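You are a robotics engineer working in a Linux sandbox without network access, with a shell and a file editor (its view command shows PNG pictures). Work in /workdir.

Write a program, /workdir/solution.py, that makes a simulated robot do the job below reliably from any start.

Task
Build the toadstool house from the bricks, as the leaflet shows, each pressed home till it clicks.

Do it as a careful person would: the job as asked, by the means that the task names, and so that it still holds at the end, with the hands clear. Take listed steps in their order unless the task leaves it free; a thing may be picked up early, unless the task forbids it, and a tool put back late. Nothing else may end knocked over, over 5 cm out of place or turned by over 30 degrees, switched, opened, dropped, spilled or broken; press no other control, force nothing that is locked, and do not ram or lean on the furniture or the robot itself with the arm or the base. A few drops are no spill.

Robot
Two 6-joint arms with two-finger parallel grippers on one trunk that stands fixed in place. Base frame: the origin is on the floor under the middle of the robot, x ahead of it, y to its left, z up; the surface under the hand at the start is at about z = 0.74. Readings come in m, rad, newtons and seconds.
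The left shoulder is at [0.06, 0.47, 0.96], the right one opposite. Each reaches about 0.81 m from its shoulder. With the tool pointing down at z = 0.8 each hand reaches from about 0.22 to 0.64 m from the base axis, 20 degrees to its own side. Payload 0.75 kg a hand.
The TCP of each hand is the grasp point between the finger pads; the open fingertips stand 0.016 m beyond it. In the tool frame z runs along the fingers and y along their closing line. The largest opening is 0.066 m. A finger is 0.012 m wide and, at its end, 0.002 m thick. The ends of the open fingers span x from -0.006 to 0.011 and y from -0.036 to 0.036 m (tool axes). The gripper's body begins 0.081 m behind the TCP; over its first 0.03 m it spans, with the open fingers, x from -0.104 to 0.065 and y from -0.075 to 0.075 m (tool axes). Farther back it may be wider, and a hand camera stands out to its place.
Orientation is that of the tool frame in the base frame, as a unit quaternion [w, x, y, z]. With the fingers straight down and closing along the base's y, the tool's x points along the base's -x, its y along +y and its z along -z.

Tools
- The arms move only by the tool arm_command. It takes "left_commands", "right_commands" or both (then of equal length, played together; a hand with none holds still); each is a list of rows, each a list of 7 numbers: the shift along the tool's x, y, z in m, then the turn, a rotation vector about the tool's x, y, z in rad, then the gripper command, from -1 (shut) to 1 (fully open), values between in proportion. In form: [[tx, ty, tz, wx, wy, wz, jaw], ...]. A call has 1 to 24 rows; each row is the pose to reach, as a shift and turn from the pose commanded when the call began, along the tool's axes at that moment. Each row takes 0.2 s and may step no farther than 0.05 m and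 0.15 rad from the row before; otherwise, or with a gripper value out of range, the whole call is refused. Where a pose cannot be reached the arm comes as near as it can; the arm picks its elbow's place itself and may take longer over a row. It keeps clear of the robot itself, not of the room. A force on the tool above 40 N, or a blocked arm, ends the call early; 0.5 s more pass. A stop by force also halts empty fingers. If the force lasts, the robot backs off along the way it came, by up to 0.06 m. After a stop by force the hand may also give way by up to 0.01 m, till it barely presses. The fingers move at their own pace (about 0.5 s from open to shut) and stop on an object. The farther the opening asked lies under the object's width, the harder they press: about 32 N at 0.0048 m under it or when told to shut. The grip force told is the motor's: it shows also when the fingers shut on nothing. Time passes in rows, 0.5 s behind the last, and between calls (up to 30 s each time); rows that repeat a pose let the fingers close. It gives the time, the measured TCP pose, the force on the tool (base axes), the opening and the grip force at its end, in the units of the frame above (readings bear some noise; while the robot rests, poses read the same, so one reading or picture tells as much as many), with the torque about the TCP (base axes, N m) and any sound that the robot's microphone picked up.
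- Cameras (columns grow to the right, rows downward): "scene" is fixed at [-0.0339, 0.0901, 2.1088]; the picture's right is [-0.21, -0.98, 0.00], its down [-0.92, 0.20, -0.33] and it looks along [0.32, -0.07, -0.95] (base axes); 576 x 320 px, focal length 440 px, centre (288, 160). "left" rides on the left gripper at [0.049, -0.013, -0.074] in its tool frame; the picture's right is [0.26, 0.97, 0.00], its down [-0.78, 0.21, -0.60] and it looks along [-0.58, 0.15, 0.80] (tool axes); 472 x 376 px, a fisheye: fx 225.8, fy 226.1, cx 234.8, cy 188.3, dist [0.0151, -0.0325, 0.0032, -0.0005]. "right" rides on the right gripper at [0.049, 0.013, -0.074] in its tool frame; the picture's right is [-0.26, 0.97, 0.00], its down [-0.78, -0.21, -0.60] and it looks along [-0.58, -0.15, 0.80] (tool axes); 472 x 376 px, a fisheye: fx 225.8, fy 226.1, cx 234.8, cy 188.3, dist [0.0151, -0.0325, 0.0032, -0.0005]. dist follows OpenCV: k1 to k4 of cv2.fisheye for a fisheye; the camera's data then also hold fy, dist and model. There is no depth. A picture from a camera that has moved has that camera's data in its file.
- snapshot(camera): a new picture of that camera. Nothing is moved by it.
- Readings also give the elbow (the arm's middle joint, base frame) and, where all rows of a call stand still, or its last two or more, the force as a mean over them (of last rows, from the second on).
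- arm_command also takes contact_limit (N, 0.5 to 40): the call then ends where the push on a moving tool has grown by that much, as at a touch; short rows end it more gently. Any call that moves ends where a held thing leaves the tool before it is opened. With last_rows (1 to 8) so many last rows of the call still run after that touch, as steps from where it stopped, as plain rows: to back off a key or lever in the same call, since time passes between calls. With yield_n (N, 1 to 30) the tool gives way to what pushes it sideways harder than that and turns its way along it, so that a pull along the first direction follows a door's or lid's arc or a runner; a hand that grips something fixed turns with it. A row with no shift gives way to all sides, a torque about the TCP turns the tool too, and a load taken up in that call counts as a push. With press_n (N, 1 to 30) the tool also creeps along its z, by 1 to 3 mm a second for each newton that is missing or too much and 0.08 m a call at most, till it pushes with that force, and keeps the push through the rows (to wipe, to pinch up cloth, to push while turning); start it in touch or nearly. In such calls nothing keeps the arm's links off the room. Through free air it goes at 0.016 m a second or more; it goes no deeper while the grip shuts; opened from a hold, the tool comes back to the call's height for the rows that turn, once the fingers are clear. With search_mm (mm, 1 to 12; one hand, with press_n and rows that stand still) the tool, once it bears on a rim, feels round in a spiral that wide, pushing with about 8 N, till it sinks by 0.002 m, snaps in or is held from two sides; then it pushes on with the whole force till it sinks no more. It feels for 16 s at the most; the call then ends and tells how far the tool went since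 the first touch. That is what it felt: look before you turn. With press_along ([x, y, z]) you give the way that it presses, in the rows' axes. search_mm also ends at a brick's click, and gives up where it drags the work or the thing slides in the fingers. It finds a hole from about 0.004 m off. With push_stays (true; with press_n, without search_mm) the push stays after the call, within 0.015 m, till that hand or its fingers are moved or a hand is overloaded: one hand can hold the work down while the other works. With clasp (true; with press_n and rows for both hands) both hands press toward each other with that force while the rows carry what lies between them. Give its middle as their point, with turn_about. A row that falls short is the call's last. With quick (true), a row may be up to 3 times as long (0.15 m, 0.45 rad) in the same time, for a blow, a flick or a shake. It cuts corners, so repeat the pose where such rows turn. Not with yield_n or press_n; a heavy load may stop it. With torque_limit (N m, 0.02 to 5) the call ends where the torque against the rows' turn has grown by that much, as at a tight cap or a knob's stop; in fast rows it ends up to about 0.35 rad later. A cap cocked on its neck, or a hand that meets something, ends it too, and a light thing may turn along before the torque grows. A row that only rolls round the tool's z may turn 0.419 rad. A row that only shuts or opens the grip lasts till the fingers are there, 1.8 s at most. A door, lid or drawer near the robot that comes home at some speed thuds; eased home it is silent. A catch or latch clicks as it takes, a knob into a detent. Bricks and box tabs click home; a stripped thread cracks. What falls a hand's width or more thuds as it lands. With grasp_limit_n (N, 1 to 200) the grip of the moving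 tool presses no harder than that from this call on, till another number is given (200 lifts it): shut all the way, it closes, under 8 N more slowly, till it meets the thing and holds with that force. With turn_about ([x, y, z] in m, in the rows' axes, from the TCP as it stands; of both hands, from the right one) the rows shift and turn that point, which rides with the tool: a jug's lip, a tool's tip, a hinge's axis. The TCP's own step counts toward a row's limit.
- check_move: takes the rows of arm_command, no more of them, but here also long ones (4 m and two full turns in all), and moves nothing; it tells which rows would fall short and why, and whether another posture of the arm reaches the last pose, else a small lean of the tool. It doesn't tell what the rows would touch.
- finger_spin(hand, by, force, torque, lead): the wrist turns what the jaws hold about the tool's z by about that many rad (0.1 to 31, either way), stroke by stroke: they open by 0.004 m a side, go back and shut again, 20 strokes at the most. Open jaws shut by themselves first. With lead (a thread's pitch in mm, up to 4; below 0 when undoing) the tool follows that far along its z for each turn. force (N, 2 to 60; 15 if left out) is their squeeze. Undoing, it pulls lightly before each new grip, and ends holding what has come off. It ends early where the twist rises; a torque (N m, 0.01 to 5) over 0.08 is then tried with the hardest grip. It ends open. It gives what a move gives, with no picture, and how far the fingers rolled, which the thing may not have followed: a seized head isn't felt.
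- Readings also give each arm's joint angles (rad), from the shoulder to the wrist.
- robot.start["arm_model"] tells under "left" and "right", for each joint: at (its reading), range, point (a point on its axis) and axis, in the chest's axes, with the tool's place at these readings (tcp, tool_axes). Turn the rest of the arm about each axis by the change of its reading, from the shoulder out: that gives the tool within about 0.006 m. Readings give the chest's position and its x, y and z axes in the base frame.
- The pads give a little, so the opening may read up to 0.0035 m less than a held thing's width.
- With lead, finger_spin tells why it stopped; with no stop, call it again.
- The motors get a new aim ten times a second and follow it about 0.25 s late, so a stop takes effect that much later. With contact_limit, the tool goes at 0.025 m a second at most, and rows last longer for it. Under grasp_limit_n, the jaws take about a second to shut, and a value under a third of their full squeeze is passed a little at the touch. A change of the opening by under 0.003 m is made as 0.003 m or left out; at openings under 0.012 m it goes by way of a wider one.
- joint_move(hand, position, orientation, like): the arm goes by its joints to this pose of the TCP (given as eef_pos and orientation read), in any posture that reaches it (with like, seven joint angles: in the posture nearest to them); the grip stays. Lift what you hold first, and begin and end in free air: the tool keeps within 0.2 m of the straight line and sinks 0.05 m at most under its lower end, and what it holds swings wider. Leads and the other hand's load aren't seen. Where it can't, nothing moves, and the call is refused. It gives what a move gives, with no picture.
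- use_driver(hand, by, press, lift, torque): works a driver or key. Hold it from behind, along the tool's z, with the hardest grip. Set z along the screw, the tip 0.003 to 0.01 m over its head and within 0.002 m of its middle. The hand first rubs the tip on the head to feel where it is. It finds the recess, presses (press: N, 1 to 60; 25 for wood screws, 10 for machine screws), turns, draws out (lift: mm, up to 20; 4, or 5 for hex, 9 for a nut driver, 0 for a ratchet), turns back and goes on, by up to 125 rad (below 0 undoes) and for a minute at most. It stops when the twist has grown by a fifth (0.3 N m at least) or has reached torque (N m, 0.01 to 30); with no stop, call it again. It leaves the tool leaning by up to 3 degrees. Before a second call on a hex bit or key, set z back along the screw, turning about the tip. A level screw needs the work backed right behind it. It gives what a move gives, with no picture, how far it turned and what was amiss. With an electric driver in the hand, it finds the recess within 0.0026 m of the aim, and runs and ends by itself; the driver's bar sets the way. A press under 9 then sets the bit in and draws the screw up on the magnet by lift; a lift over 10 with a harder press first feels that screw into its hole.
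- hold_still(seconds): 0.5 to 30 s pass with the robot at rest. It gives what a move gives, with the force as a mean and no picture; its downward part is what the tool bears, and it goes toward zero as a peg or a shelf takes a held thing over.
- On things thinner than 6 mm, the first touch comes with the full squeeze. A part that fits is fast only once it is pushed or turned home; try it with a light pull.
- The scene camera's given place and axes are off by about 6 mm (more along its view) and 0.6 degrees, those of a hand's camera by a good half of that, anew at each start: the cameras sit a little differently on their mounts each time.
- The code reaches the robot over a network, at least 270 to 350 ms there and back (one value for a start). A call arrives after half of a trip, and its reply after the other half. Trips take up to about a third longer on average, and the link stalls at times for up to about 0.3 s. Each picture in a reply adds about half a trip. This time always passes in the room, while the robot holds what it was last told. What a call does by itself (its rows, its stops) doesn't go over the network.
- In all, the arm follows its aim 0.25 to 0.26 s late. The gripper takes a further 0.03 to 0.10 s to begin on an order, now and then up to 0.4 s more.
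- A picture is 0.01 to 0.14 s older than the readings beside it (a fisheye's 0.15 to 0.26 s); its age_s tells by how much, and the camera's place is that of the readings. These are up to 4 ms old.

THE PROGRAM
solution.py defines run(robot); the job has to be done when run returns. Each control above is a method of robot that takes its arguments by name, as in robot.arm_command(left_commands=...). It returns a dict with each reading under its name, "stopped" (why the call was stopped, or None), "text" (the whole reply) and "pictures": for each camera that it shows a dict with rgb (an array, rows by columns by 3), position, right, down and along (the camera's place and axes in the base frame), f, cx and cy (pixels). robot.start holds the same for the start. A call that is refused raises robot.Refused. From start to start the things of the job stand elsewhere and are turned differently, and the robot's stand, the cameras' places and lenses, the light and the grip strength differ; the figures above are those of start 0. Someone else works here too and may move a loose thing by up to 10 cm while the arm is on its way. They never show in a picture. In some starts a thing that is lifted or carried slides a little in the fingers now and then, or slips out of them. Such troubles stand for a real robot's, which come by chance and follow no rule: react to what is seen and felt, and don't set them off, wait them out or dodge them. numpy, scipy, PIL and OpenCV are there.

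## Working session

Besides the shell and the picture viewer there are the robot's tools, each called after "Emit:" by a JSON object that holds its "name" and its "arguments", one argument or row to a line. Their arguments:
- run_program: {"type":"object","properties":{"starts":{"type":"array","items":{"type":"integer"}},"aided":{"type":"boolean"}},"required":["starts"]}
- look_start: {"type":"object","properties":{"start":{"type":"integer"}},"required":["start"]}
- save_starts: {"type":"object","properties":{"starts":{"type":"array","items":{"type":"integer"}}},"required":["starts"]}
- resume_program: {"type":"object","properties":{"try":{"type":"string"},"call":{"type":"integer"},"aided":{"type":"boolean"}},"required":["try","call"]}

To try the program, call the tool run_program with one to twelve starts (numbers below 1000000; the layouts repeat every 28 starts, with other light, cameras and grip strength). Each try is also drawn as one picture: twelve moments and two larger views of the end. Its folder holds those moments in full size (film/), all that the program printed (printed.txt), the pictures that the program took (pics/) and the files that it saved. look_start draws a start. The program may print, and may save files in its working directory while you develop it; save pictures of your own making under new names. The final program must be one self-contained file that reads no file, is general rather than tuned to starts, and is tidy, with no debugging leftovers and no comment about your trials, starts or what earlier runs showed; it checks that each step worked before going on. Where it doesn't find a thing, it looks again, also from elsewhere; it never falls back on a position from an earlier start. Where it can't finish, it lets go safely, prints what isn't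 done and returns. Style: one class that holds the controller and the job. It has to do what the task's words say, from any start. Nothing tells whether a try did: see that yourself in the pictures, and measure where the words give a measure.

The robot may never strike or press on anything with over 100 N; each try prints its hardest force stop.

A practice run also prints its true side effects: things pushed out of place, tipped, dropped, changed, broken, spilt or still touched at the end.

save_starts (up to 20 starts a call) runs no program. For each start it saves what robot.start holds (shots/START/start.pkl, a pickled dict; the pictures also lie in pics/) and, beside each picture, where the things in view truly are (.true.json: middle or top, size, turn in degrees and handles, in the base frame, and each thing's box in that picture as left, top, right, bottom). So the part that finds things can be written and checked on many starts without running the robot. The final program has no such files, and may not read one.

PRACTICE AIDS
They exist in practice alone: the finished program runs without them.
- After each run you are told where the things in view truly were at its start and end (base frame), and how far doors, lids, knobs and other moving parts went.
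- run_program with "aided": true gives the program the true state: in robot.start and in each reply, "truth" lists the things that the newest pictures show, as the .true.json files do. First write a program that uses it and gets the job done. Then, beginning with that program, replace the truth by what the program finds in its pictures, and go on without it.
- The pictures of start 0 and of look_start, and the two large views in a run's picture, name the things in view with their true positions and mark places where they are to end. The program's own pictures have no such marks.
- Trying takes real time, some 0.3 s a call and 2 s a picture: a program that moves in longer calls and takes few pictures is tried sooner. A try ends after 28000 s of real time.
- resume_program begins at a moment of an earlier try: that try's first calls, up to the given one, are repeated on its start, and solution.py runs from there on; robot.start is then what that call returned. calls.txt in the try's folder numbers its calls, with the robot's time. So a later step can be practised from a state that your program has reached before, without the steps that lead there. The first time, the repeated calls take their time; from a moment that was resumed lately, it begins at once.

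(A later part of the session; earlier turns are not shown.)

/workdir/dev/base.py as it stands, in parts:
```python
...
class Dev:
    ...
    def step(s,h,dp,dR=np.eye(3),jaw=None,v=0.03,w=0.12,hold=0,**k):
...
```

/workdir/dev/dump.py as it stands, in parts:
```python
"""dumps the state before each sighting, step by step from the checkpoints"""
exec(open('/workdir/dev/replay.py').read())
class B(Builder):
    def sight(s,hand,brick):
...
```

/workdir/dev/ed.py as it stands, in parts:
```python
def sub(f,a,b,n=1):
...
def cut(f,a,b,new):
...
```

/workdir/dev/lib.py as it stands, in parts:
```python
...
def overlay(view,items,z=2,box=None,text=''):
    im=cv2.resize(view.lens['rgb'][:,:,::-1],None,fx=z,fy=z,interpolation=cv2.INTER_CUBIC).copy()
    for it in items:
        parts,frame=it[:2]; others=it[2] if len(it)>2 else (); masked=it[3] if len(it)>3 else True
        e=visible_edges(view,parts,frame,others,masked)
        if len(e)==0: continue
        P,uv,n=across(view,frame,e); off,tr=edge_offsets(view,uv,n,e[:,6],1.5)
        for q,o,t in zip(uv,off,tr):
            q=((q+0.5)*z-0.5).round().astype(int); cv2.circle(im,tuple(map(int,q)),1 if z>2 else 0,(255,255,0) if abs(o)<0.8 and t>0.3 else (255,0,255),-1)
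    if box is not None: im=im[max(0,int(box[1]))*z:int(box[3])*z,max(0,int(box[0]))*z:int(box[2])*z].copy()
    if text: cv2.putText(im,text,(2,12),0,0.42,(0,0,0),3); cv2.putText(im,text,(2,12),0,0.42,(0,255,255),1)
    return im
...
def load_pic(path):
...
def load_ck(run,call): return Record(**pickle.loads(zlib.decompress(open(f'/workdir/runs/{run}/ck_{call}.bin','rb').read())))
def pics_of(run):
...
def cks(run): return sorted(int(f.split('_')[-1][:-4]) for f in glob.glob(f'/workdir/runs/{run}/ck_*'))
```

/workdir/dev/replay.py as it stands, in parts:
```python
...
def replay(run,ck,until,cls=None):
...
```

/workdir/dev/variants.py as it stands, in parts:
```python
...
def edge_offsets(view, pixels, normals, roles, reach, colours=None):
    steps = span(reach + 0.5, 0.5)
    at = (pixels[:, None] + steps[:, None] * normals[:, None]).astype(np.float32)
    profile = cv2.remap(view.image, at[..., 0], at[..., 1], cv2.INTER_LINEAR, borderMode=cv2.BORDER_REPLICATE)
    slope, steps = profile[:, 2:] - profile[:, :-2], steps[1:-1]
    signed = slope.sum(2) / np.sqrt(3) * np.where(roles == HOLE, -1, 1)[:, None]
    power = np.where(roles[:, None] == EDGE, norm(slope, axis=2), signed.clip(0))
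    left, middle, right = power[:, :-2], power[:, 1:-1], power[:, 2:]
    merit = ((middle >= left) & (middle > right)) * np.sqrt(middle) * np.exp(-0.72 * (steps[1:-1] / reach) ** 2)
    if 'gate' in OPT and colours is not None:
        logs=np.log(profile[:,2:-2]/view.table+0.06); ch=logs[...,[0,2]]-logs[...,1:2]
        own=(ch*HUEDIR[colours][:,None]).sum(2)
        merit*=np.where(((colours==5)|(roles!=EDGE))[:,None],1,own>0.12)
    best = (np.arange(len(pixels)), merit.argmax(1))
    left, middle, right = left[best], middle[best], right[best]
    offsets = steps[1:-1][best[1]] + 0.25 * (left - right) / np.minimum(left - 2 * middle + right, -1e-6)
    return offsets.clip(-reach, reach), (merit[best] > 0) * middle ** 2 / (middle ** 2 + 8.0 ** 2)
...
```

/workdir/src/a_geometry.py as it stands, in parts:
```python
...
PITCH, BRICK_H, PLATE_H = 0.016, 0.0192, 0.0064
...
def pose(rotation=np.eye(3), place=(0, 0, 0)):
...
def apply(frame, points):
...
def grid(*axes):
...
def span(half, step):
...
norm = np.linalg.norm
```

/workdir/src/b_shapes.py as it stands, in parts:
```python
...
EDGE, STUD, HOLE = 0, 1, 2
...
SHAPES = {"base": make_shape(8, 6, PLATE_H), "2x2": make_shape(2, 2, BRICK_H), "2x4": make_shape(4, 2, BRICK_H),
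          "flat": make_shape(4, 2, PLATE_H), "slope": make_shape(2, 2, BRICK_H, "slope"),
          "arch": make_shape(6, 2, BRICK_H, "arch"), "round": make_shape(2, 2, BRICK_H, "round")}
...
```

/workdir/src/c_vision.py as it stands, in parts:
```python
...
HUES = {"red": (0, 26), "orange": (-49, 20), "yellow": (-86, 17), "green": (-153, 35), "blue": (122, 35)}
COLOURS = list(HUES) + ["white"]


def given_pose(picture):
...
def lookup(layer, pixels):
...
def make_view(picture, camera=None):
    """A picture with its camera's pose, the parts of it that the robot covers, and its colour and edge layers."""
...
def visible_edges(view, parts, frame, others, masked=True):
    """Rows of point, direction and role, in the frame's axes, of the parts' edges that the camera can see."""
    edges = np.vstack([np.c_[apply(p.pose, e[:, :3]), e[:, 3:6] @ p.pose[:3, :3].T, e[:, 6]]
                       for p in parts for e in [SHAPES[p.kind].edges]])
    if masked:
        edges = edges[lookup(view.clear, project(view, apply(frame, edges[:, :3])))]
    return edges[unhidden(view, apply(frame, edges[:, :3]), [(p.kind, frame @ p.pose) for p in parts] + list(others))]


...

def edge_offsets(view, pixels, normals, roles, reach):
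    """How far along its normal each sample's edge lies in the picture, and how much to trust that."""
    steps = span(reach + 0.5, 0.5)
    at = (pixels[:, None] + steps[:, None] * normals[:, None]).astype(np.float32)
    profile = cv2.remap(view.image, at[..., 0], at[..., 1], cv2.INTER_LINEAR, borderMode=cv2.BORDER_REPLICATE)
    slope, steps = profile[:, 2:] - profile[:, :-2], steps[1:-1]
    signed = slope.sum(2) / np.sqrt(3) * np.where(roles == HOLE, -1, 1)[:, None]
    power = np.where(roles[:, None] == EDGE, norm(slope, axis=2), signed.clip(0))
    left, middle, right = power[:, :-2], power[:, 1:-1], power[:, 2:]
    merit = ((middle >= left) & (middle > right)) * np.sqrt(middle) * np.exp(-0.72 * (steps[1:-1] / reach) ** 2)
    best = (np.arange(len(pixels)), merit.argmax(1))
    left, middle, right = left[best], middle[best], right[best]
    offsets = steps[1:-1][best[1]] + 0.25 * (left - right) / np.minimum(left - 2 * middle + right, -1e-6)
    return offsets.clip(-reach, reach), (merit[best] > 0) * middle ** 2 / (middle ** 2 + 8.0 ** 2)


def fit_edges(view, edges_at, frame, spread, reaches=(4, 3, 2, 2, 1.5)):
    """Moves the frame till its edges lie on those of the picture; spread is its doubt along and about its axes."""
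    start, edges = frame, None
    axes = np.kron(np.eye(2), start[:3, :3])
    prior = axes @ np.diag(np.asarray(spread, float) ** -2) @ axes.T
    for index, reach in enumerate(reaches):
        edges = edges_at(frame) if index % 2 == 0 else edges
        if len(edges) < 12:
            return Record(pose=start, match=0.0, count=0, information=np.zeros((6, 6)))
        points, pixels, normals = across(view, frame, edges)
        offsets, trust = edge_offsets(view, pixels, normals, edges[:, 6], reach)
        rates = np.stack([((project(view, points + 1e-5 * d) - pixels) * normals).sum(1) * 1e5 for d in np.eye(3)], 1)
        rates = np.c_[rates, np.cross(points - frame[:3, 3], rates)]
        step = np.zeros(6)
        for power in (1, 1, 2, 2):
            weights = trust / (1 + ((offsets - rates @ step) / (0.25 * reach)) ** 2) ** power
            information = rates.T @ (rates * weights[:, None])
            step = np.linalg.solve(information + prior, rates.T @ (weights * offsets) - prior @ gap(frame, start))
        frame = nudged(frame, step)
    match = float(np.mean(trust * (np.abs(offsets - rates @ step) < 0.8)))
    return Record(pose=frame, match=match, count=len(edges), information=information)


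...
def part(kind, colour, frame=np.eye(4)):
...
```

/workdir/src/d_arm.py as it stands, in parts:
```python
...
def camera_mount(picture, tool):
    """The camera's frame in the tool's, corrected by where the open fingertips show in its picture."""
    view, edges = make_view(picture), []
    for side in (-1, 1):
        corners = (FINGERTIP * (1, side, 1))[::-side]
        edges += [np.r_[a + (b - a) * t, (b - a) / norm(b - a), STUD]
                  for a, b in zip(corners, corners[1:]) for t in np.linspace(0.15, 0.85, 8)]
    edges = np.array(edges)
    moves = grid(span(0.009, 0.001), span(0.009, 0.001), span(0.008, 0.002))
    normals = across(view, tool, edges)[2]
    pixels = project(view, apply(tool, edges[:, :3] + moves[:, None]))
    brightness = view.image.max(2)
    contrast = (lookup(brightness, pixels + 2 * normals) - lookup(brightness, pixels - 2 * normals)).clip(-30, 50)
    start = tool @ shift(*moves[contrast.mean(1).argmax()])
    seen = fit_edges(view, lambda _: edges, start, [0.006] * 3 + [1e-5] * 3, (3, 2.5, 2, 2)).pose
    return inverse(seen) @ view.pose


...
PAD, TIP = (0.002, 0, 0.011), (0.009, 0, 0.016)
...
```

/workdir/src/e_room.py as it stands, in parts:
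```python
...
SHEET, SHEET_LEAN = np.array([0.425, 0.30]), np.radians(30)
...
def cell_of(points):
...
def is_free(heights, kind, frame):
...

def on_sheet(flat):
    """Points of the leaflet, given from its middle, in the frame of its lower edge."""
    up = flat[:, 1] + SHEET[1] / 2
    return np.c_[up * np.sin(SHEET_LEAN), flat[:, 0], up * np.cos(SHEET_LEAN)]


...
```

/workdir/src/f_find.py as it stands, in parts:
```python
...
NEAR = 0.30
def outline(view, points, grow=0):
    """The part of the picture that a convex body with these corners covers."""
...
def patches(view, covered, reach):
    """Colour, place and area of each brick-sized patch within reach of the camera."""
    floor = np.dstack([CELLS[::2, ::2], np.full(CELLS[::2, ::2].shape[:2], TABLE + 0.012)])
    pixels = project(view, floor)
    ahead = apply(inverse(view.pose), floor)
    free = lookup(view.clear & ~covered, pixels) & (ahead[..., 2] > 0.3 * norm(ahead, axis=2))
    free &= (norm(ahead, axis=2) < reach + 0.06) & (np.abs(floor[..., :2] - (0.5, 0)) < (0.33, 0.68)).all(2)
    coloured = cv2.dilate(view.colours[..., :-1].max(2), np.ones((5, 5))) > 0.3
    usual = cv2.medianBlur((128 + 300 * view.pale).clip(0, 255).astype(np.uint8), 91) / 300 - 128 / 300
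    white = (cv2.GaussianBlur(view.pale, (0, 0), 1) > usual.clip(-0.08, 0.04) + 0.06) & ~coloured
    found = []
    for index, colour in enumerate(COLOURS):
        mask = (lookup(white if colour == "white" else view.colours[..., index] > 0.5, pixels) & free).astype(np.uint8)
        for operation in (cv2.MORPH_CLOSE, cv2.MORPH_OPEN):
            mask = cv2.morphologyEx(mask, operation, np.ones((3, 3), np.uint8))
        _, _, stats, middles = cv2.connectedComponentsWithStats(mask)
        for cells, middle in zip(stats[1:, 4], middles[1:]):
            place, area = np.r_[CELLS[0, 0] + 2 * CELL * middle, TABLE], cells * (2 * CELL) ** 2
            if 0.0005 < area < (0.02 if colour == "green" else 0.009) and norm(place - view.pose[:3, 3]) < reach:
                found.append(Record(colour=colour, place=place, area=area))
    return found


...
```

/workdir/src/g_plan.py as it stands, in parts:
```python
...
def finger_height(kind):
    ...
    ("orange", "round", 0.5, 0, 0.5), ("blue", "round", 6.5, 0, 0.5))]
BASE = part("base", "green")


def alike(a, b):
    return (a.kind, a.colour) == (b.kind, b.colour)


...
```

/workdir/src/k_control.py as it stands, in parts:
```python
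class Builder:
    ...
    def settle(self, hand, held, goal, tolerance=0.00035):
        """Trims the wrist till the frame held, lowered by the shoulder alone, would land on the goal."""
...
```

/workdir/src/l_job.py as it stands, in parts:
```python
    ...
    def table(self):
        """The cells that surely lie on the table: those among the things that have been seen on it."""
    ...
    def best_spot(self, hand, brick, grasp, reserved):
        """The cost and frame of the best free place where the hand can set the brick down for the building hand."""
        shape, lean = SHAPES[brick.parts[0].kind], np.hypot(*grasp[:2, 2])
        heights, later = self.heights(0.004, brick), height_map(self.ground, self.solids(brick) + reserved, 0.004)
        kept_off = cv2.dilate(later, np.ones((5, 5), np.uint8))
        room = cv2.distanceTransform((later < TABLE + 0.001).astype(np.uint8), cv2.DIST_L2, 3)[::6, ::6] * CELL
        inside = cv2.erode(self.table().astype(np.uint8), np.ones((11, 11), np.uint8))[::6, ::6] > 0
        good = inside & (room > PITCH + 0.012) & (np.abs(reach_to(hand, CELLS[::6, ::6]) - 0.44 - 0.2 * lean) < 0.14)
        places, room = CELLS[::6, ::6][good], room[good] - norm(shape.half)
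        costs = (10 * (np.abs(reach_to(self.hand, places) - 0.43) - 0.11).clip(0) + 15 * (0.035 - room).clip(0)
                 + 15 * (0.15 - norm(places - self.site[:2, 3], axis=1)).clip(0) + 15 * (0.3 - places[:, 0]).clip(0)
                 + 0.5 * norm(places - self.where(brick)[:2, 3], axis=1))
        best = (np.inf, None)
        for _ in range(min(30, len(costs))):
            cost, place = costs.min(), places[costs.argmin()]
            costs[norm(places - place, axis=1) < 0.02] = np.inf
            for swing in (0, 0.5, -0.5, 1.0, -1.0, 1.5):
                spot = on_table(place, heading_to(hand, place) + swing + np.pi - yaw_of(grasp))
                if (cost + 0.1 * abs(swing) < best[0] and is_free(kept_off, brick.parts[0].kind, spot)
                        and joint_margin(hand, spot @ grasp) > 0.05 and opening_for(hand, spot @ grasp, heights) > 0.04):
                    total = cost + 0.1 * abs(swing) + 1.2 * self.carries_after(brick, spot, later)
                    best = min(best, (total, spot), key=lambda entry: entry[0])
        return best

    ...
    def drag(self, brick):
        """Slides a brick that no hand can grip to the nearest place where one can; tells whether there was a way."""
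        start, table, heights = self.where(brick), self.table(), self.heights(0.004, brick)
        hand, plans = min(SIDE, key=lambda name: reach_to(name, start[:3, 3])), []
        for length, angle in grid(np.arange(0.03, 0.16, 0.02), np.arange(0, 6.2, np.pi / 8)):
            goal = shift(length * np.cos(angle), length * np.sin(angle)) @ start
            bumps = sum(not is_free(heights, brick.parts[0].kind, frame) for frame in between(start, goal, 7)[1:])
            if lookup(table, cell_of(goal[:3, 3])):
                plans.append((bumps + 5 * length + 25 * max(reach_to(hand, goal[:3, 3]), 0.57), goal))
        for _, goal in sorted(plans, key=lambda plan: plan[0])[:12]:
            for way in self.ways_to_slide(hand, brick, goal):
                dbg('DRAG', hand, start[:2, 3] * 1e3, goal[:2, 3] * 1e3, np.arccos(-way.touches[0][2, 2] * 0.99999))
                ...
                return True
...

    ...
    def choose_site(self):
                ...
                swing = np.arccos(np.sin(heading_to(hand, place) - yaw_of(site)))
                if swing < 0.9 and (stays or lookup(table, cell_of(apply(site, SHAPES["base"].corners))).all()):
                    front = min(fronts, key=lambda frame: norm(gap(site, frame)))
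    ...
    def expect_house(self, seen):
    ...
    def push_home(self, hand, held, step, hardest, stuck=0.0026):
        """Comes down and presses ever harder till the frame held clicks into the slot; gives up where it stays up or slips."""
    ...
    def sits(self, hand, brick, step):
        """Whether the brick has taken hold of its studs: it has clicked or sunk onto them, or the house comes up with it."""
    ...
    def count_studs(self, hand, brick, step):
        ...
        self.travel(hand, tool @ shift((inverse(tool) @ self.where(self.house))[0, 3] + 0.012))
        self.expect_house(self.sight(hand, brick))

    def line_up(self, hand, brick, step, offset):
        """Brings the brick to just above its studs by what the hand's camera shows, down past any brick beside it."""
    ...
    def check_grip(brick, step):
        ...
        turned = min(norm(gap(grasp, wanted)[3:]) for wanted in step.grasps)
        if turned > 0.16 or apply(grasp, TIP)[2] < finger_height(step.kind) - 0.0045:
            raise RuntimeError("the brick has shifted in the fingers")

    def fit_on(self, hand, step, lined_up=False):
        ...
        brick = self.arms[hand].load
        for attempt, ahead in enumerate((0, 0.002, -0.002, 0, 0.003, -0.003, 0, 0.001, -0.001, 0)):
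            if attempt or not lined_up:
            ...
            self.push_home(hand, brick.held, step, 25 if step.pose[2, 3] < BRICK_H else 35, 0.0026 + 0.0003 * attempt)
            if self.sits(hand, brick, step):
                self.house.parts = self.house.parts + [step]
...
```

View /tmp/m.png

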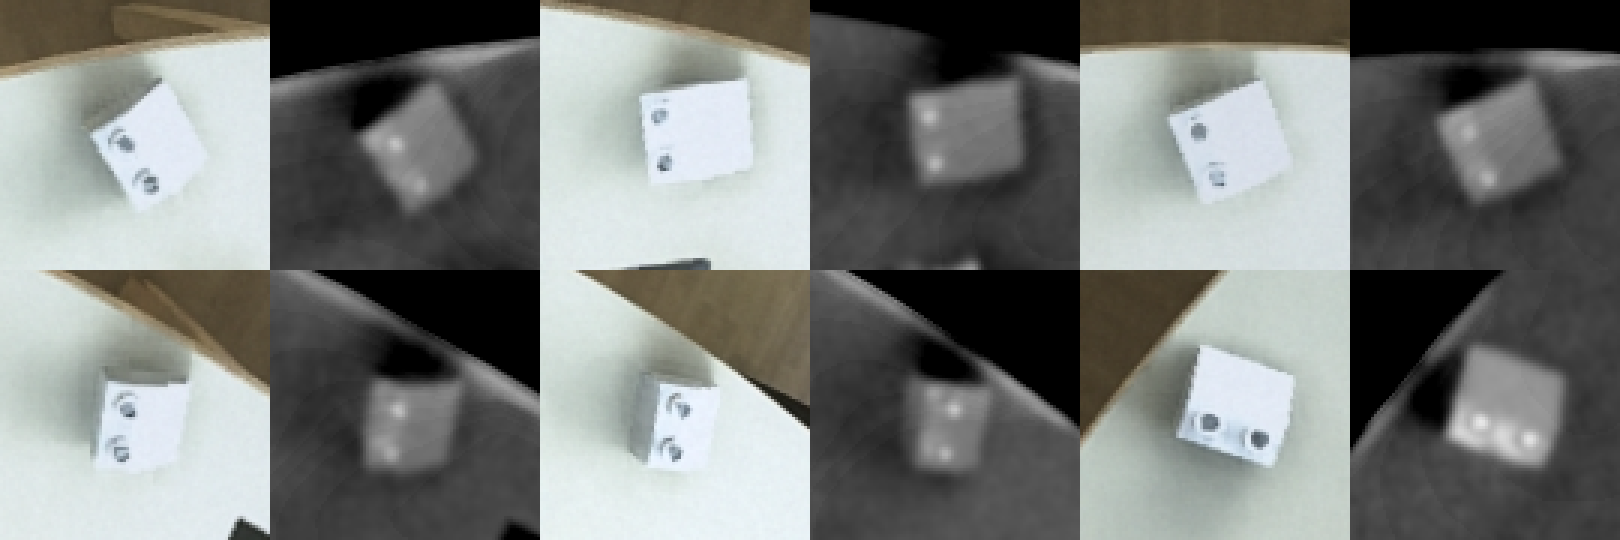

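```bash
cd /workdir; export OMP_NUM_THREADS=1 OPENBLAS_NUM_THREADS=1; cat > /tmp/e.py <<'E'
exec(open('/workdir/dev/ed.py').read())
sub('f','''    white = (cv2.GaussianBlur(view.pale, (0, 0), 1) > usual.clip(-0.08, 0.04) + 0.06) & ~coloured
''','''    needed = np.interp(view.image.max(2), (195, 245), (0.06, 0.028))
    white = (cv2.GaussianBlur(view.pale, (0, 0), 1) > usual.clip(-0.08, 0.04) + needed) & ~coloured
''')
sub('c','''COLOURS = list(HUES) + ["white"]
''','''COLOURS = list(HUES) + ["white"]
WHITE = len(HUES)
''')
sub('c','''    """Rows of point, direction and role, in the frame's axes, of the parts' edges that the camera can see."""
    edges = np.vstack([np.c_[apply(p.pose, e[:, :3]), e[:, 3:6] @ p.pose[:3, :3].T, e[:, 6]]
                       for p in parts for e in [SHAPES[p.kind].edges]])
''','''    """Rows of point and direction in the frame's axes, role and colour, of the edges that the camera can see."""
    edges = np.vstack([np.c_[apply(p.pose, e[:, :3]), e[:, 3:6] @ p.pose[:3, :3].T, e[:, 6],
                             np.full(len(e), COLOURS.index(p.colour))] for p in parts for e in [SHAPES[p.kind].edges]])
''')
sub('c','''def edge_offsets(view, pixels, normals, roles, reach):
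    """How far along its normal each sample's edge lies in the picture, and how much to trust that."""
    steps = span(reach + 0.5, 0.5)
''','''def tinted(view, values, colours):
    """Which of each row's pixel values have some of that row's colour."""
    hues = np.radians([middle for middle, _ in HUES.values()] + [0])[colours, None]
    red, green, blue = np.moveaxis(np.log(values / view.table + 0.06), 2, 0)
    return ((red - green) * np.cos(hues) + (blue - green) * np.sin(hues) > 0.12) | (colours == WHITE)[:, None]


def edge_offsets(view, pixels, normals, edges, reach):
    """How far along its normal each sample's edge lies in the picture, and how much to trust that."""
    steps, roles = span(reach + 0.5, 0.5), edges[:, 6]
''')
sub('c','''    best = (np.arange(len(pixels)), merit.argmax(1))
''','''    merit *= tinted(view, profile[:, 2:-2], edges[:, 7].astype(int)) | (roles != EDGE)[:, None]
    best = (np.arange(len(pixels)), merit.argmax(1))
''')
sub('c','edge_offsets(view, pixels, normals, edges[:, 6], reach)','edge_offsets(view, pixels, normals, edges, reach)')
sub('d','(b - a) / norm(b - a), STUD]','(b - a) / norm(b - a), STUD, WHITE]')
E
python /tmp/e.py; sed -i 's/edge_offsets(view,uv,n,e\[:,6\],1.5)/edge_offsets(view,uv,n,e,1.5)/' dev/lib.py
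cat > /tmp/wp.py <<'E'
exec(open('/workdir/dev/replay.py').read())
# count white patches in first-survey pictures
tot=0
for run in sorted(glob.glob('/workdir/runs/033_*')):
    run=run.split('/')[-1]; P=pics_of(run); c=cks(run); b=load_ck(run,c[1]); n=0; k=0
    for i,p in P.items():
        if i<10 or i>c[1] or 'scene' in p: continue
        v=make_view(load_pic(p)); cov=outline(v, apply(b.leaflet, on_sheet(grid([-1, 1], [-1, 1]) * (SHEET / 2 + 0.015))))
        n+=sum(q.colour=='white' for q in patches(v,cov,NEAR)); k+=1
    print(run,k,n,end='; ')
E
SRC=/workdir/bak/src_033 python /tmp/wp.py & python /tmp/wp.py > /tmp/o2; wait; echo; cat /tmp/o2
```

```text
033_start33 22 25; 033_start38 22 26; 033_start41 20 27; 033_start43 22 20; 033_start44 21 26; 033_start48 55 41; 033_start50 23 21; 033_start51 34 24; 033_start52 26 27; 033_start53 23 28; 033_start55 25 24; 033_start56 23 23; 
033_start33 22 26; 033_start38 22 29; 033_start41 20 27; 033_start43 22 25; 033_start44 21 28; 033_start48 55 47; 033_start50 23 24; 033_start51 34 24; 033_start52 26 35; 033_start53 23 28; 033_start55 25 24; 033_start56 23 23; 
```

```bash
cd /workdir; export OMP_NUM_THREADS=1 OPENBLAS_NUM_THREADS=1; cat > /tmp/rp.py <<'E'
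exec(open('/workdir/dev/replay.py').read())
VERB[0]=True
for run in sys.argv[1:]:
    c=cks(run)
    for i in (0,3,6,10,14,15):
        print('==',run,c[i]); print(replay(run,c[i],c[i+1])[1])
E
(SRC=/workdir/bak/src_033 python /tmp/rp.py 033_start43 033_start55 > /tmp/o1 2>&1 & python /tmp/rp.py 033_start43 033_start55 > /tmp/o2 2>&1; wait); grep -c . /tmp/o1 /tmp/o2; grep -v '|' /tmp/o2 | tr '\n' ' '; python - <<'E'
import re,numpy as np,collections
def rd(f):
    d={};run=None
    for l in open(f):
        if l.startswith('=='): run=l.split()[1]
        m=re.match(r'(\d+)\| fuse (\w+) (\w+) .*match ([\d.]+) col ([-\d.]+)',l)
        if m: d.setdefault((run,m[1],m[2],m[3]),[]).append(float(m[4]))
        m=re.match(r'(\d+)\| (held|seat) .*match ([\d.]+)',l)
        if m: d.setdefault((run,m[1],m[2],''),[]).append(float(m[3]))
    return d
a,b=rd('/tmp/o1'),rd('/tmp/o2'); g=collections.defaultdict(list)
for k in a:
    if k in b and len(a[k])==len(b[k]): g[k[2]]+=list(zip(a[k],b[k]))
print()
for k,v in g.items(): v=np.array(v); print(k,len(v),v.mean(0).round(3),(v[:,1]-v[:,0]).min().round(2),v.min(0))
E
```

```text
/tmp/o1:532
/tmp/o2:529
== 033_start43 10 end == 033_start43 174 end == 033_start43 271 end == 033_start43 417 end == 033_start43 536 end == 033_start43 572 end == 033_start55 10 With 0 of 17 bricks built in: the fingers haven't got hold of the brick end == 033_start55 196 end == 033_start55 296 end == 033_start55 421 end == 033_start55 543 diverged at 565 == 033_start55 574 end 
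green 48 [0.724 0.719] -0.05 [0.52 0.51]
red 54 [0.687 0.683] -0.06 [0.51 0.52]
yellow 17 [0.7   0.692] -0.05 [0.53 0.52]
orange 14 [0.616 0.617] -0.01 [0.52 0.52]
blue 7 [0.624 0.569] -0.13 [0.49 0.49]
white 27 [0.676 0.673] -0.03 [0.43 0.41]
held 29 [0.722 0.718] -0.03 [0.53 0.53]
seat 11 [0.727 0.731] -0.02 [0.55 0.56]
```

```bash
cd /workdir; export OMP_NUM_THREADS=1 OPENBLAS_NUM_THREADS=1; cat dev/tries.py; python dev/tries.py none 033 | tail -20; python dev/tries.py bad 033 | cut -c1-170 | head -90
```

```text
import sys,re,glob,numpy as np
def nums(s): return [np.array(m.replace(',',' ').split(),float) for m in re.findall(r'\[([-\d\., e]+)\]',s)]
rows=[]
for f in sorted(sum((glob.glob(f'runs/{p}*/trace.txt') for p in sys.argv[2:]),[])):
    n=0;cur=None;thumb=False;step='';last=None;att=0
    for l in open(f):
        w=l.split()
        if len(w)<2: continue
        if w[1]=='STEP': step=' '.join(w[2:5]); n=0; att=0
        if w[1]=='FINAL': step='final'
        if w[1]=='held': n=0
        if w[1]=='THUMB': thumb=True
        if w[1]=='settle': n+=1; last=nums(l)
        if w[1]=='TRY':
            cur=dict(run=f.split('/')[1],call=int(w[0][:-1]),step=step,att=att,thumb=thumb,n=n,last=last,e=nums(l)[0]/10,F=[np.linalg.norm(nums(l)[1]).round().astype(int).item()],z=[round(float(nums(l)[0][2])/10,1)],click=None,stop=False); rows.append(cur); thumb=False; att+=1; n=0
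        if w[1]=='press' and cur: cur['z'].append(round(float(nums(l)[0][2])/10,1)); cur['F'].append(int(round(np.linalg.norm(nums(l)[1]))))
        if w[1]=='**' and cur and int(w[0][:-1])-cur['call']<=len(cur['z'])+1:
            if 'click' in l and cur['click'] is None: cur['click']=int(w[0][:-1])-cur['call']
            if 'stopped' in l: cur['stop']=True
np.set_printoptions(precision=1,suppress=True)
for r in rows:
    if r['step']!='final' and (sys.argv[1]=='all' or (sys.argv[1]=='bad' and (r['click'] is None or r['stop']))): print(r['run'][9:],r['call'],r['step'],'T' if r['thumb'] else r['att'],'n',r['n'],r['last'][0][:2],'->',r['e'][[0,1,3,4,5]],r['F'],r['z'],r['click'],'STOP'*r['stop'])
R=[r for r in rows if not r['thumb']]
d=np.array([np.hypot(*r['e'][:2]) for r in R]); ok=np.array([r['click'] is not None for r in R])
print([(b,int(m.sum()),int(ok[m].sum())) for a,b in zip([0,.3,.5,.7,.9,1.2,1.6],[.3,.5,.7,.9,1.2,1.6,9]) for m in [(d>=a)&(d<b)]])
print('first try ok',np.mean([r['click'] is not None for r in R if r['att']==0]).round(2),'settles',np.bincount([r['n'] for r in R]),'stops',sum(r['stop'] for r in R),'thumbs',sum(r['thumb'] and r['step']!='final' for r in rows),'thumb clicks',sum(r['thumb'] and r['click'] is not None for r in rows))
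if sys.argv[1]=='force':
    for run in sorted({r['run'] for r in R}): print(run[9:],' '.join('%s:%s'%(r['step'].split()[0],('T' if r['thumb'] else '')+str(r['F'][min(r['click'],len(r['F'])-1)])+'/%d'%r['click']) for r in rows if r['run']==run and r['click'] is not None))
if sys.argv[1]=='late':
    print(' | '.join('%s:%s %s'%(r['run'][9:],r['step'].split()[0],str(r['z'][:r['click']+1]).replace(', ',' ')) for r in R if r['click'] is not None and r['click']>=2 and r['z'][1]>1.2))
    print('first',np.percentile([r['z'][0] for r in R if r['click'] is not None],[0,5,25,50,75,95,100]),'at click',np.percentile([r['z'][min(r['click'],len(r['z'])-1)] for r in R if r['click'] is not None],[0,5,25,50,75,95,98,100]))
[(0.3, 80, 61), (0.5, 78, 59), (0.7, 66, 40), (0.9, 36, 16), (1.2, 26, 7), (1.6, 8, 2), (9, 2, 1)]
first try ok 0.77 settles [ 0 26 51 43 58 31 22 15  9  8  7 26] stops 2 thumbs 4 thumb clicks 2
33 195 4 yellow 2x2 0 n 6 [-0.4 -0.2] -> [-0.5  0.3  0.1  0.1 -0.1] [14, 16, 24] [3.9, 3.8, 3.7] None 
33 204 4 yellow 2x2 1 n 4 [-0.3 -0.2] -> [-0.2  0.1  0.7  0.2 -0.5] [13, 16, 21] [3.6, 3.5, 3.5] None 
33 265 6 red 2x4 0 n 2 [-0.4  0.1] -> [ 0.  -1.  -0.1 -0.1  0.1] [10, 16, 22] [4.4, 4.2, 4.1] None 
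33 476 13 red slope 0 n 6 [0.2 0.2] -> [-0.5 -0.5 -0.1  0.2  0.2] [15, 15, 20] [3.9, 3.8, 3.3] None 
33 523 14 white slope T n 1 [-0.  -0.9] -> [-0.6 -1.1 -0.6  0.1  0.2] [9] [0.0] None 
33 554 15 red flat 0 n 4 [-0.5  0.1] -> [-0.5  0.4  0.4 -0.   0. ] [12, 16, 24] [3.8, 3.5, 3.4] None 
38 144 2 white 2x2 0 n 7 [-0.4  0.2] -> [-0.7 -0.4  0.   0.3  0. ] [12, 16, 21] [4.1, 3.9, 3.8] None 
38 258 6 red 2x4 0 n 2 [ 0.1 -0.2] -> [ 0.4 -0.3  0.1 -0.1 -0.1] [9, 17, 21] [4.1, 4.0, 3.9] None 
38 340 8 white 2x2 0 n 3 [-0.1  0.3] -> [ 0.4 -0.5 -0.4 -0.1 -0.2] [14, 22, 23] [4.2, 4.1, 4.0] None 
38 449 12 red 2x2 0 n 2 [-0.2 -0.2] -> [-0.4  0.2  0.2  0.  -0.3] [14, 16, 18] [3.7, 3.4, 3.3] None 
38 461 12 red 2x2 1 n 7 [-0.3  0.3] -> [-0.7  0.7 -0.1 -0.2 -0.4] [12, 19, 23] [3.6, 3.5, 3.4] None 
38 542 14 white slope 0 n 11 [-0.9  0.6] -> [-1.3  0.2  0.   0.2 -0.1] [10, 16, 23] [4.2, 4.2, 4.2] None 
38 550 14 white slope 1 n 3 [-0.3  0.2] -> [-0.6  0.4  0.3  0.3 -0.1] [15, 19, 20] [4.5, 4.4, 4.3] None 
38 594 15 red flat 0 n 9 [-0.6 -0.1] -> [-1.   0.2  0.2 -0.  -0.1] [13, 18, 21] [4.0, 4.0, 3.8] None 
38 607 15 red flat 1 n 8 [-0.1 -0.6] -> [-0.7 -0.3 -0.3 -0.2 -0.1] [9, 18, 19] [4.1, 4.0, 4.0] None 
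41 68 1 white 2x2 0 n 2 [-0.3  0.2] -> [-0.2 -0.8 -0.3  0.1  0.1] [9, 15, 22] [4.0, 3.8, 3.5] None 
41 129 3 yellow 2x2 0 n 11 [ 1.  -0.8] -> [-0.1 -1.4 -0.4  0.4 -0.1] [12, 18, 19] [3.9, 3.8, 3.6] None 
43 145 3 yellow 2x2 0 n 2 [-0.2  0.3] -> [-0.2 -0.6 -0.1  0.2  0.1] [13, 17, 25] [4.0, 3.8, 3.7] None 
43 151 3 yellow 2x2 1 n 1 [ 0.3 -0. ] -> [-0.4  0.8  0.6  0.5 -0.2] [11, 18, 18] [3.8, 3.7, 3.6] None 
43 382 10 red slope 0 n 4 [-0.5 -0.1] -> [ 0.6 -1.2 -0.1  0.1  0. ] [10, 18, 21] [3.7, 3.6, 3.5] None 
43 393 10 red slope 1 n 6 [-0.1  0.2] -> [ 0.3 -1.   0.4  0.3 -0.3] [9, 21, 17] [3.7, 3.5, 3.4] None 
43 549 15 red flat 0 n 2 [-0.3 -0. ] -> [-0.6  0.9  0.3 -0.1 -0.1] [13, 14, 21] [4.2, 4.0, 3.8] None 
43 556 15 red flat 1 n 2 [ 0.2 -0.3] -> [-0.2 -0.4  0.1  0.  -0.3] [11, 17, 19] [4.2, 3.9, 3.8] None 
44 212 4 yellow 2x2 0 n 10 [-0.1 -0.7] -> [-0.5 -0.2  0.3  0.2 -0.1] [10, 22, 24] [3.8, 3.6, 3.6] None 
44 340 8 white 2x2 0 n 8 [-0.4  0.1] -> [ 0.2 -0.5 -0.2 -0.2 -0.5] [16, 19, 31] [4.7, 4.8, 4.7] None 
44 434 11 red slope 0 n 6 [ 0.2 -0.4] -> [-0.3 -0.8 -0.   0.2 -0.2] [11, 18, 27, 26, 31] [2.6, 2.6, 2.5, 2.5, 2.7] None 
44 472 12 red 2x2 0 n 4 [-0.2 -0.3] -> [-0.6  0.1 -0.1 -0.1 -0.2] [14, 19, 24] [3.7, 3.4, 3.3] None 
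48 176 2 white 2x2 0 n 2 [-0.5 -0.1] -> [-0.4  0.8  0.7  0.1 -0.1] [10, 15, 18] [3.9, 3.9, 3.8] None 
48 186 2 white 2x2 1 n 5 [-0.4 -0. ] -> [-0.4 -0.6  0.2  0.2 -0.3] [9, 11, 19] [3.9, 3.6, 3.4] None 
48 252 4 yellow 2x2 0 n 3 [ 0.1 -0.5] -> [-0.5 -0.4  0.1  0.2  0.2] [9, 17, 24] [3.5, 3.4, 3.3] None 
48 269 4 yellow 2x2 1 n 11 [-0.8  0.1] -> [-0.2  1.2  0.1  0.5  0.5] [10, 16, 23] [3.5, 3.4, 3.3] None 
48 725 15 red flat 0 n 2 [-0.2 -0.2] -> [-0.4  0.3 -0.3  0.2  0. ] [11, 14, 18] [3.5, 3.3, 2.8] None 
50 286 4 yellow 2x2 0 n 2 [ 0.4 -0.1] -> [-0.6  1.   0.1  0.7  0.1] [12, 17, 21] [4.0, 3.8, 3.7] None 
50 362 6 red 2x4 0 n 11 [ 1.4 -0.9] -> [ 0.3 -1.1  0.   1.4  0.1] [9, 17, 21] [4.0, 3.8, 3.0] None 
50 408 7 red 2x4 0 n 3 [-0.4  0.2] -> [-0.3  0.5  0.2 -0.1  0.2] [11, 15, 18] [4.2, 4.1, 4.0] None 
50 513 10 red slope 0 n 2 [-0.2  0.1] -> [ 0.7 -0.5 -0.2 -0.2 -0.1] [16, 24, 17] [3.3, 3.3, 2.9] None 
50 696 16 orange round 0 n 3 [-0.3 -0.1] -> [-0.1  0.4 -0.2 -0.9 -0.3] [13, 19, 23, 1] [2.1, -0.8, -1.0, -0.6] None 
50 713 16 orange round T n 3 [-0.8 -0.3] -> [-0.4  0.7 -0.1 -0.4  0.1] [9, 26] [-1.3, -1.8] None 
51 321 8 white 2x2 0 n 2 [-0.1 -0.2] -> [ 0.2 -0.1 -0.2  0.2  0.1] [10, 17, 22] [3.5, 3.4, 3.4] None 
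51 420 12 red 2x2 0 n 5 [-0.  -0.3] -> [-0.3 -0.1 -0.5  0.1 -0.1] [13, 16, 20] [3.8, 3.7, 3.6] None 
51 429 12 red 2x2 1 n 4 [-0.1 -0.3] -> [-0.5  0.1 -0.4  0.1 -0.1] [11, 16, 25] [3.1, 3.1, 2.9] None 
51 445 12 red 2x2 2 n 11 [0.2 0.1] -> [ 0.1  0.3  0.1 -0.  -0.1] [11, 21, 22, 28, 31, 32, 35] [3.1, 3.0, 3.1, 3.0, 3.0, 2.9, 2.3] None 
51 510 13 red slope 0 n 3 [-0.1  0.2] -> [ 0.1 -0.9  0.   0.1  0.3] [11, 16, 19] [3.6, 3.5, 3.5] None 
51 561 15 red flat 0 n 4 [-0.  -0.4] -> [-0.4  0.  -0.6  0.1 -0.1] [11, 20, 23] [4.4, 4.1, 4.0] None 
51 570 15 red flat 1 n 4 [-0.3 -0.3] -> [-0.5 -0.  -1.2 -0.   0.1] [11, 17, 19] [4.5, 4.4, 4.2] None 
51 576 15 red flat 2 n 1 [-0.2 -0.1] -> [-0.1 -0.1 -1.5 -0.   0.2] [11, 16, 20] [4.1, 4.0, 4.0] None 
51 593 15 red flat 3 n 7 [0.1 0.3] -> [ 0.6  0.8 -0.5 -0.1 -0. ] [14, 14, 20] [4.0, 3.8, 3.7] None 
51 608 15 red flat 4 n 10 [-0.2  0.6] -> [-0.3  0.4 -0.8  0.1 -0.1] [11, 17, 22, 27, 31, 30, 1] [3.5, 3.5, 3.5, 2.9, 2.2, 1.6, 0.2] None 
51 620 15 red flat 5 n 2 [-0.2 -0.2] -> [ 0.2 -0.4 -1.2 -0.1  0.2] [12, 17, 22, 27, 33] [3.9, 3.9, 3.8, 3.7, 3.5] None 
51 630 15 red flat 6 n 3 [-0.3  0.1] -> [-0.5  0.5 -1.4  0.1 -0.3] [9, 17, 21, 27, 35] [3.8, 3.6, 3.6, 3.6, 3.5] None 
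51 645 15 red flat 7 n 3 [ 0.2 -0.1] -> [-0.4  0.1 -0.  -0.  -0.3] [14, 16, 22] [7.8, 7.8, 7.7] None 
51 659 15 red flat 8 n 9 [-0.1 -0.5] -> [ 0.   0.7 -0.  -0.4  0.3] [14, 16, 25] [8.1, 7.9, 7.8] None 
51 665 15 red flat 9 n 1 [ 0.1 -0.2] -> [-0.5  1.7 -0.4 -0.1  0.1] [14, 17, 19] [7.9, 8.0, 7.8] None 
51 708 15 red flat 11 n 4 [-0.3  0.2] -> [-0.1  0.2 -0.6 -0.  -0.2] [13, 18, 24] [4.5, 4.3, 4.3] None 
51 714 15 red flat 12 n 1 [-0.  -0.4] -> [-0.7  0.2 -1.   0.2 -0. ] [11, 17, 22] [4.3, 4.2, 4.1] None 
51 723 15 red flat 13 n 4 [-0.5 -0. ] -> [-0.4  0.9 -1.1  0.3 -0.2] [14, 16, 19] [4.3, 4.3, 4.1] None 
51 732 15 red flat 14 n 4 [-0.4 -0.1] -> [-1.  -0.  -1.3  0.6 -0.3] [11, 18, 23] [4.0, 3.9, 3.9] None 
51 750 15 red flat 15 n 8 [-0.5 -0.1] -> [-0.  -0.1 -0.4 -0.1 -0.2] [13, 17, 20, 28, 34] [4.0, 4.0, 3.8, 3.6, 3.3] None 
51 762 15 red flat 16 n 5 [-0.2  0.2] -> [-0.4  1.2 -0.5  0.2  0.1] [12, 19, 19, 27, 32, 8, 2] [4.2, 4.1, 4.1, 3.9, 3.7, 3.5, 1.4] None 
51 775 15 red flat 17 n 2 [0. 0.] -> [-0.1  0.  -1.   0.3 -0.1] [10, 16, 20, 24, 30, 6] [3.9, 3.8, 3.7, 3.7, 3.6, 3.1] None 
51 788 15 red flat 18 n 5 [-0.  -0.4] -> [ 0.3  0.  -1.1  0.3 -0.5] [10, 17, 21, 28, 33, 31, 1, 35] [4.1, 4.0, 3.9, 3.9, 3.9, 3.9, 4.1, 3.9] None 
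51 801 15 red flat 19 n 2 [0.  0.1] -> [-0.6  0.4 -1.1  0.2 -0.1] [11, 18, 24, 29, 34] [4.0, 3.9, 3.9, 3.9, 3.8] None 
51 833 15 red flat 20 n 2 [-0.4 -0.1] -> [-0.4  0.2 -0.5  0.   0.1] [14, 18, 20] [4.3, 4.1, 4.0] None 
51 839 15 red flat 21 n 1 [ 0.1 -0.3] -> [-0.2 -0.5 -0.7  0.1  0.1] [10, 20, 21] [3.9, 3.8, 3.8] None 
51 846 15 red flat 22 n 2 [-0.1 -0.3] -> [-0.7  0.3 -1.3  0.2  0.1] [15, 18, 20] [4.1, 3.8, 3.7] None 
51 860 15 red flat 23 n 4 [-0.5 -0.1] -> [-0.2  0.5 -0.3  0.1 -0. ] [12, 18, 22] [4.4, 4.4, 3.7] None 
51 872 15 red flat 24 n 7 [-0.3  0.2] -> [-0.8  0.7 -0.   0.1 -0.2] [11, 18, 21] [4.1, 4.0, 4.0] None 
51 880 15 red flat 25 n 3 [-0.3  0.2] -> [ 0.2  0.2 -0.7  0.2  0.1] [11, 16, 23, 25, 3] [4.2, 4.0, 3.9, 3.7, 3.8] None STOP
51 893 15 red flat 26 n 4 [-0.4 -0.2] -> [-0.6  1.  -1.1  0.2 -0.1] [13, 17, 21, 30, 29, 34] [4.0, 3.9, 3.9, 3.8, 3.8, 3.5] None 
51 907 15 red flat 27 n 1 [ 0.1 -0.1] -> [-0.6 -0.4 -0.6  0.   0.2] [12, 18, 22, 28, 8, 39] [3.9, 3.9, 3.8, 3.8, 4.2, 3.6] None 
51 927 15 red flat 28 n 11 [0.1 0.3] -> [ 0.6  0.5 -0.9 -0.6  0.2] [13, 16, 21, 27, 32, 37] [4.1, 4.1, 4.1, 4.0, 3.9, 3.9] None 
51 939 15 red flat 29 n 4 [-0.2 -0.2] -> [-0.8  0.1 -1.3 -0.1  0.1] [12, 19, 24, 28, 37] [3.9, 3.9, 3.8, 3.7, 3.6] None 
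51 973 15 red flat 30 n 7 [ 0.1 -0.6] -> [-0.4 -0.4 -0.5 -0.1 -0. ] [13, 19, 21] [4.1, 4.0, 3.9] None 
51 982 15 red flat 31 n 4 [-0.1 -0.2] -> [-0.2 -0.1 -1.1 -0.1 -0.1] [13, 18, 27] [3.8, 3.6, 3.5] None 
51 988 15 red flat 32 n 1 [-0.3 -0.1] -> [ 0.3  0.3 -1.1  0.1 -0.1] [11, 19, 25, 26, 37] [3.3, 3.2, 3.1, 2.9, 2.7] None 
51 1000 15 red flat 33 n 5 [-0.2  0.3] -> [ 0.2  1.1 -0.6  0.3  0. ] [10, 17, 20] [3.9, 3.8, 3.6] None 
51 1012 15 red flat 34 n 7 [0.2 0.2] -> [-0.5  0.3 -0.9  0.5 -0.1] [15, 18, 22] [3.9, 3.9, 3.8] None 
51 1022 15 red flat 35 n 5 [ 0.  -0.6] -> [-0.  -0.5 -1.8  0.3 -0.3] [11, 15, 20, 27, 31, 34] [4.0, 3.9, 3.9, 3.8, 3.7, 3.6] None 
51 1046 15 red flat 36 n 11 [-0.1  0.2] -> [-0.5  0.3  0.8  0.  -0.1] [12, 15, 21, 28, 29, 7, 7] [3.8, 3.6, 3.6, 3.1, 2.8, 1.9, 1.2] None 
51 1066 15 red flat 37 n 9 [-0.6 -0.1] -> [-1.  -0.2  0.8  0.2 -0.4] [10, 21, 28, 22, 31, 36] [3.4, 3.3, 3.1, 3.2, 1.6, 1.4] None 
51 1104 15 red flat 38 n 8 [ 0.2 -0.2] -> [-0.2  0.3  0.4  0.2 -0. ] [12, 22, 24] [3.7, 3.5, 3.4] None 
51 1110 15 red flat 39 n 1 [ 0.2 -0.1] -> [-0.1 -1.1 -0.5  0.4 -0.1] [10, 17, 22] [3.5, 3.5, 3.3] None 
51 1118 15 red flat 40 n 3 [-0.  -0.2] -> [-0.  -0.3 -0.5  0.5 -0.3] [13, 22, 22] [3.9, 3.7, 3.8] None 
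51 1127 15 red flat 41 n 4 [ 0.2 -0.2] -> [ 0.1 -0.2 -0.8  0.5  0.2] [10, 18, 24] [4.0, 3.9, 3.7] None 
51 1135 15 red flat 42 n 3 [0.  0.1] -> [-0.6 -0.1 -0.5  0.8  0.1] [12, 16, 22, 29, 38] [3.9, 3.9, 3.8, 3.7, 3.6] None 
51 1150 15 red flat 43 n 3 [-0.4  0.1] -> [ 0.   0.3 -0.3 -0.3  0.3] [11, 18, 26] [4.3, 4.3, 4.2] None 
51 1160 15 red flat 44 n 5 [0.3 0.1] -> [-0.7  0.2 -0.9  0.1 -0.1] [13, 22, 27, 25, 27, 32, 35] [4.1, 3.9, 3.9, 3.9, 4.0, 3.9, 3.9] None 
51 1175 15 red flat 45 n 6 [-0.4  0.1] -> [-0.5 -0.  -0.3  0.2  0. ] [12, 21, 22, 29, 32, 36] [4.3, 4.2, 4.2, 4.1, 4.1, 4.0] None 
51 1195 15 red flat 46 n 11 [-1.1  0.9] -> [ 0.3  0.2 -0.2  0.   0.1] [14, 16, 23, 27, 28, 39] [4.0, 4.0, 3.9, 3.9, 3.8, 3.8] None 
51 1210 15 red flat 47 n 7 [-0.4 -0.1] -> [-0.8  0.2 -0.5 -0.1  0.3] [13, 18, 28, 25, 35] [4.3, 4.2, 4.0, 4.0, 3.9] None 
```

```bash
cd /workdir; export OMP_NUM_THREADS=1 OPENBLAS_NUM_THREADS=1; cat > /tmp/e.py <<'E'
exec(open('/workdir/dev/ed.py').read())
sub('g','''BASE = part("base", "green")
''','''BASE = part("base", "green")

# Where a brick is tried, one place after the other, about where its studs are seen.
TRIES = np.array([(0, 0, 0), (0, 0, 0), (0, 0.8, 0), (0, -0.8, 0), (0.8, 0, 0), (-0.8, 0, 0),
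                  (0, 0, 0), (0, 1.5, 0), (0, -1.5, 0), (1.4, 0, 0), (-1.4, 0, 0), (0, 0, 0)]) / 1000
''')
cut('l','        for attempt, ahead in enumerate((0, 0.002','            if self.sits(hand','''        for attempt, offset in enumerate(TRIES):
            if attempt or not lined_up:
                self.line_up(hand, brick, step, offset)
            self.push_home(hand, brick.held, step, 25 if step.pose[2, 3] < BRICK_H else 35, 0.0026 + 0.0002 * min(attempt, 4))
''')
sub('l','''            self.expect_house(self.sight(hand, brick))
        self.settle(hand, brick.held''','''            self.expect_house(self.sight(hand, brick))
        self.check_grip(brick, step)
        self.settle(hand, brick.held''')
sub('l','apply(grasp, TIP)[2] < finger_height(step.kind) - 0.0045:','apply(grasp, TIP)[2] < max(finger_height(step.kind) - 0.0045, -0.002):')
sub('l','''        inside = cv2.erode(self.table().astype(np.uint8), np.ones((11, 11), np.uint8))[::6, ::6] > 0
''','''        inside = cv2.erode(table.astype(np.uint8), np.ones((11, 11), np.uint8))[::6, ::6] > 0
''')
sub('l','''        shape, lean = SHAPES[brick.parts[0].kind], np.hypot(*grasp[:2, 2])
''','''        kind, lean, table = brick.parts[0].kind, np.hypot(*grasp[:2, 2]), self.table()
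''')
sub('l','room[good] - norm(shape.half)','room[good] - norm(SHAPES[kind].half)')
sub('l','''is_free(kept_off, brick.parts[0].kind, spot)
''','''stands_on(table, kind, spot) and is_free(kept_off, kind, spot)
''')
sub('l','''                plans.append((bumps + 5 * length + 25''','''                bumps += not stands_on(table, brick.parts[0].kind, goal)
                plans.append((bumps + 5 * length + 25''')
sub('l','(stays or lookup(table, cell_of(apply(site, SHAPES["base"].corners))).all())','(stays or stands_on(table, "base", site))')
sub('e','''def on_sheet(flat):''','''def stands_on(cells, kind, frame):
    return lookup(cells, cell_of(apply(frame, SHAPES[kind].corners))).all()


def on_sheet(flat):''')
E
python /tmp/e.py; (python dev/p1.py $(seq 0 13) > /tmp/o1 2>&1 & python dev/p1.py $(seq 14 27) > /tmp/o2 2>&1; wait); cat /tmp/o1 /tmp/o2
```

```text
0 ok right [ 440. -100.] r 0.53 relay/drag/slide [10, 0, 1] skew 0 0.11 t 7
1 ok right [ 400. -120.] r 0.49 relay/drag/slide [10, 0, 1] skew 0 0.05 t 5
2 ok left [460. 180.] r 0.49 relay/drag/slide [9, 0, 1] skew 0 0.19 t 5
3 ok left [480. 200.] r 0.50 relay/drag/slide [8, 0, 1] skew 0 0.18 t 5
4 ok left [460. 120.] r 0.53 relay/drag/slide [8, 0, 1] skew 0 0.07 t 7
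5 ok left [414.  56.] r 0.54 relay/drag/slide [10, 0, 0] skew 0 0.00 t 8
6 ok right [ 420. -100.] r 0.52 relay/drag/slide [8, 0, 1] skew 0 0.16 t 8
7 ok left [460. 120.] r 0.53 relay/drag/slide [10, 0, 1] skew 1 0.05 t 5
8 ok left [400.  80.] r 0.52 relay/drag/slide [10, 0, 1] skew 1 0.12 t 13
9 ok left [420.  80.] r 0.53 relay/drag/slide [9, 0, 1] skew 0 0.04 t 6
10 ok left [397. 103.] r 0.50 relay/drag/slide [10, 0, 0] skew 0 0.00 t 7
11 ok left [420. 180.] r 0.46 relay/drag/slide [11, 0, 1] skew 0 0.18 t 6
12 ok left [440. 160.] r 0.49 relay/drag/slide [12, 0, 1] skew 0 0.16 t 6
13 ok left [520. 300.] r 0.49 relay/drag/slide [8, 0, 1] skew 0 0.24 t 5
14 ok left [460. 120.] r 0.53 relay/drag/slide [10, 0, 1] skew 0 0.09 t 7
15 ok right [ 460. -120.] r 0.53 relay/drag/slide [9, 0, 1] skew 0 0.14 t 6
16 ok left [400.  60.] r 0.53 relay/drag/slide [8, 0, 1] skew 0 0.20 t 7
17 ok right [ 500. -200.] r 0.52 relay/drag/slide [10, 0, 1] skew 0 0.18 t 7
18 the brick can't be fetched right [ 480. -140.] r 0.53 relay/drag/slide [22, 1, 1] skew 0 0.15 t 30
19 ok right [ 440. -120.] r 0.52 relay/drag/slide [12, 0, 1] skew 0 0.06 t 8
20 ok left [396. 280.] r 0.39 relay/drag/slide [9, 0, 0] skew 0 0.00 t 6
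21 ok left [540. 240.] r 0.53 relay/drag/slide [11, 0, 1] skew 0 0.15 t 6
22 ok left [420.  80.] r 0.53 relay/drag/slide [9, 0, 1] skew 0 0.11 t 8
23 ok left [440. 180.] r 0.48 relay/drag/slide [6, 0, 1] skew 0 0.24 t 5
24 the brick can't be fetched left [560. 280.] r 0.53 relay/drag/slide [27, 0, 1] skew 1 0.24 t 100
25 ok right [ 480. -140.] r 0.53 relay/drag/slide [9, 0, 1] skew 0 0.08 t 4
26 ok left [435.  72.] r 0.55 relay/drag/slide [10, 1, 0] skew 0 0.00 t 4
27 ok left [400.  60.] r 0.53 relay/drag/slide [8, 0, 1] skew 0 0.12 t 7
```

```bash
cd /workdir; grep -n "MISHAP\|stopped" runs/033_start{44,55,33,38,41,43,48,50,53,56}/trace.txt | cut -c1-220
```

```text
runs/033_start44/trace.txt:159:144| MISHAP the brick has shifted in the fingers 
runs/033_start44/trace.txt:298:314| ** arm_command stopped in row 1 (right hand): the force on the tool passed its limit at 40 N (the readings are from after the stop); the commanded pose is now the measured one None
runs/033_start44/trace.txt:299:315| MISHAP the right arm was stopped: stopped in row 1 (right hand): the force on the tool passed its limit at 40 N (the readings are from after the stop); the commanded pose is now the me
runs/033_start55/trace.txt:75:48| MISHAP the fingers haven't got hold of the brick 
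runs/033_start48/trace.txt:498:675| MISHAP the white slope isn't found 
```

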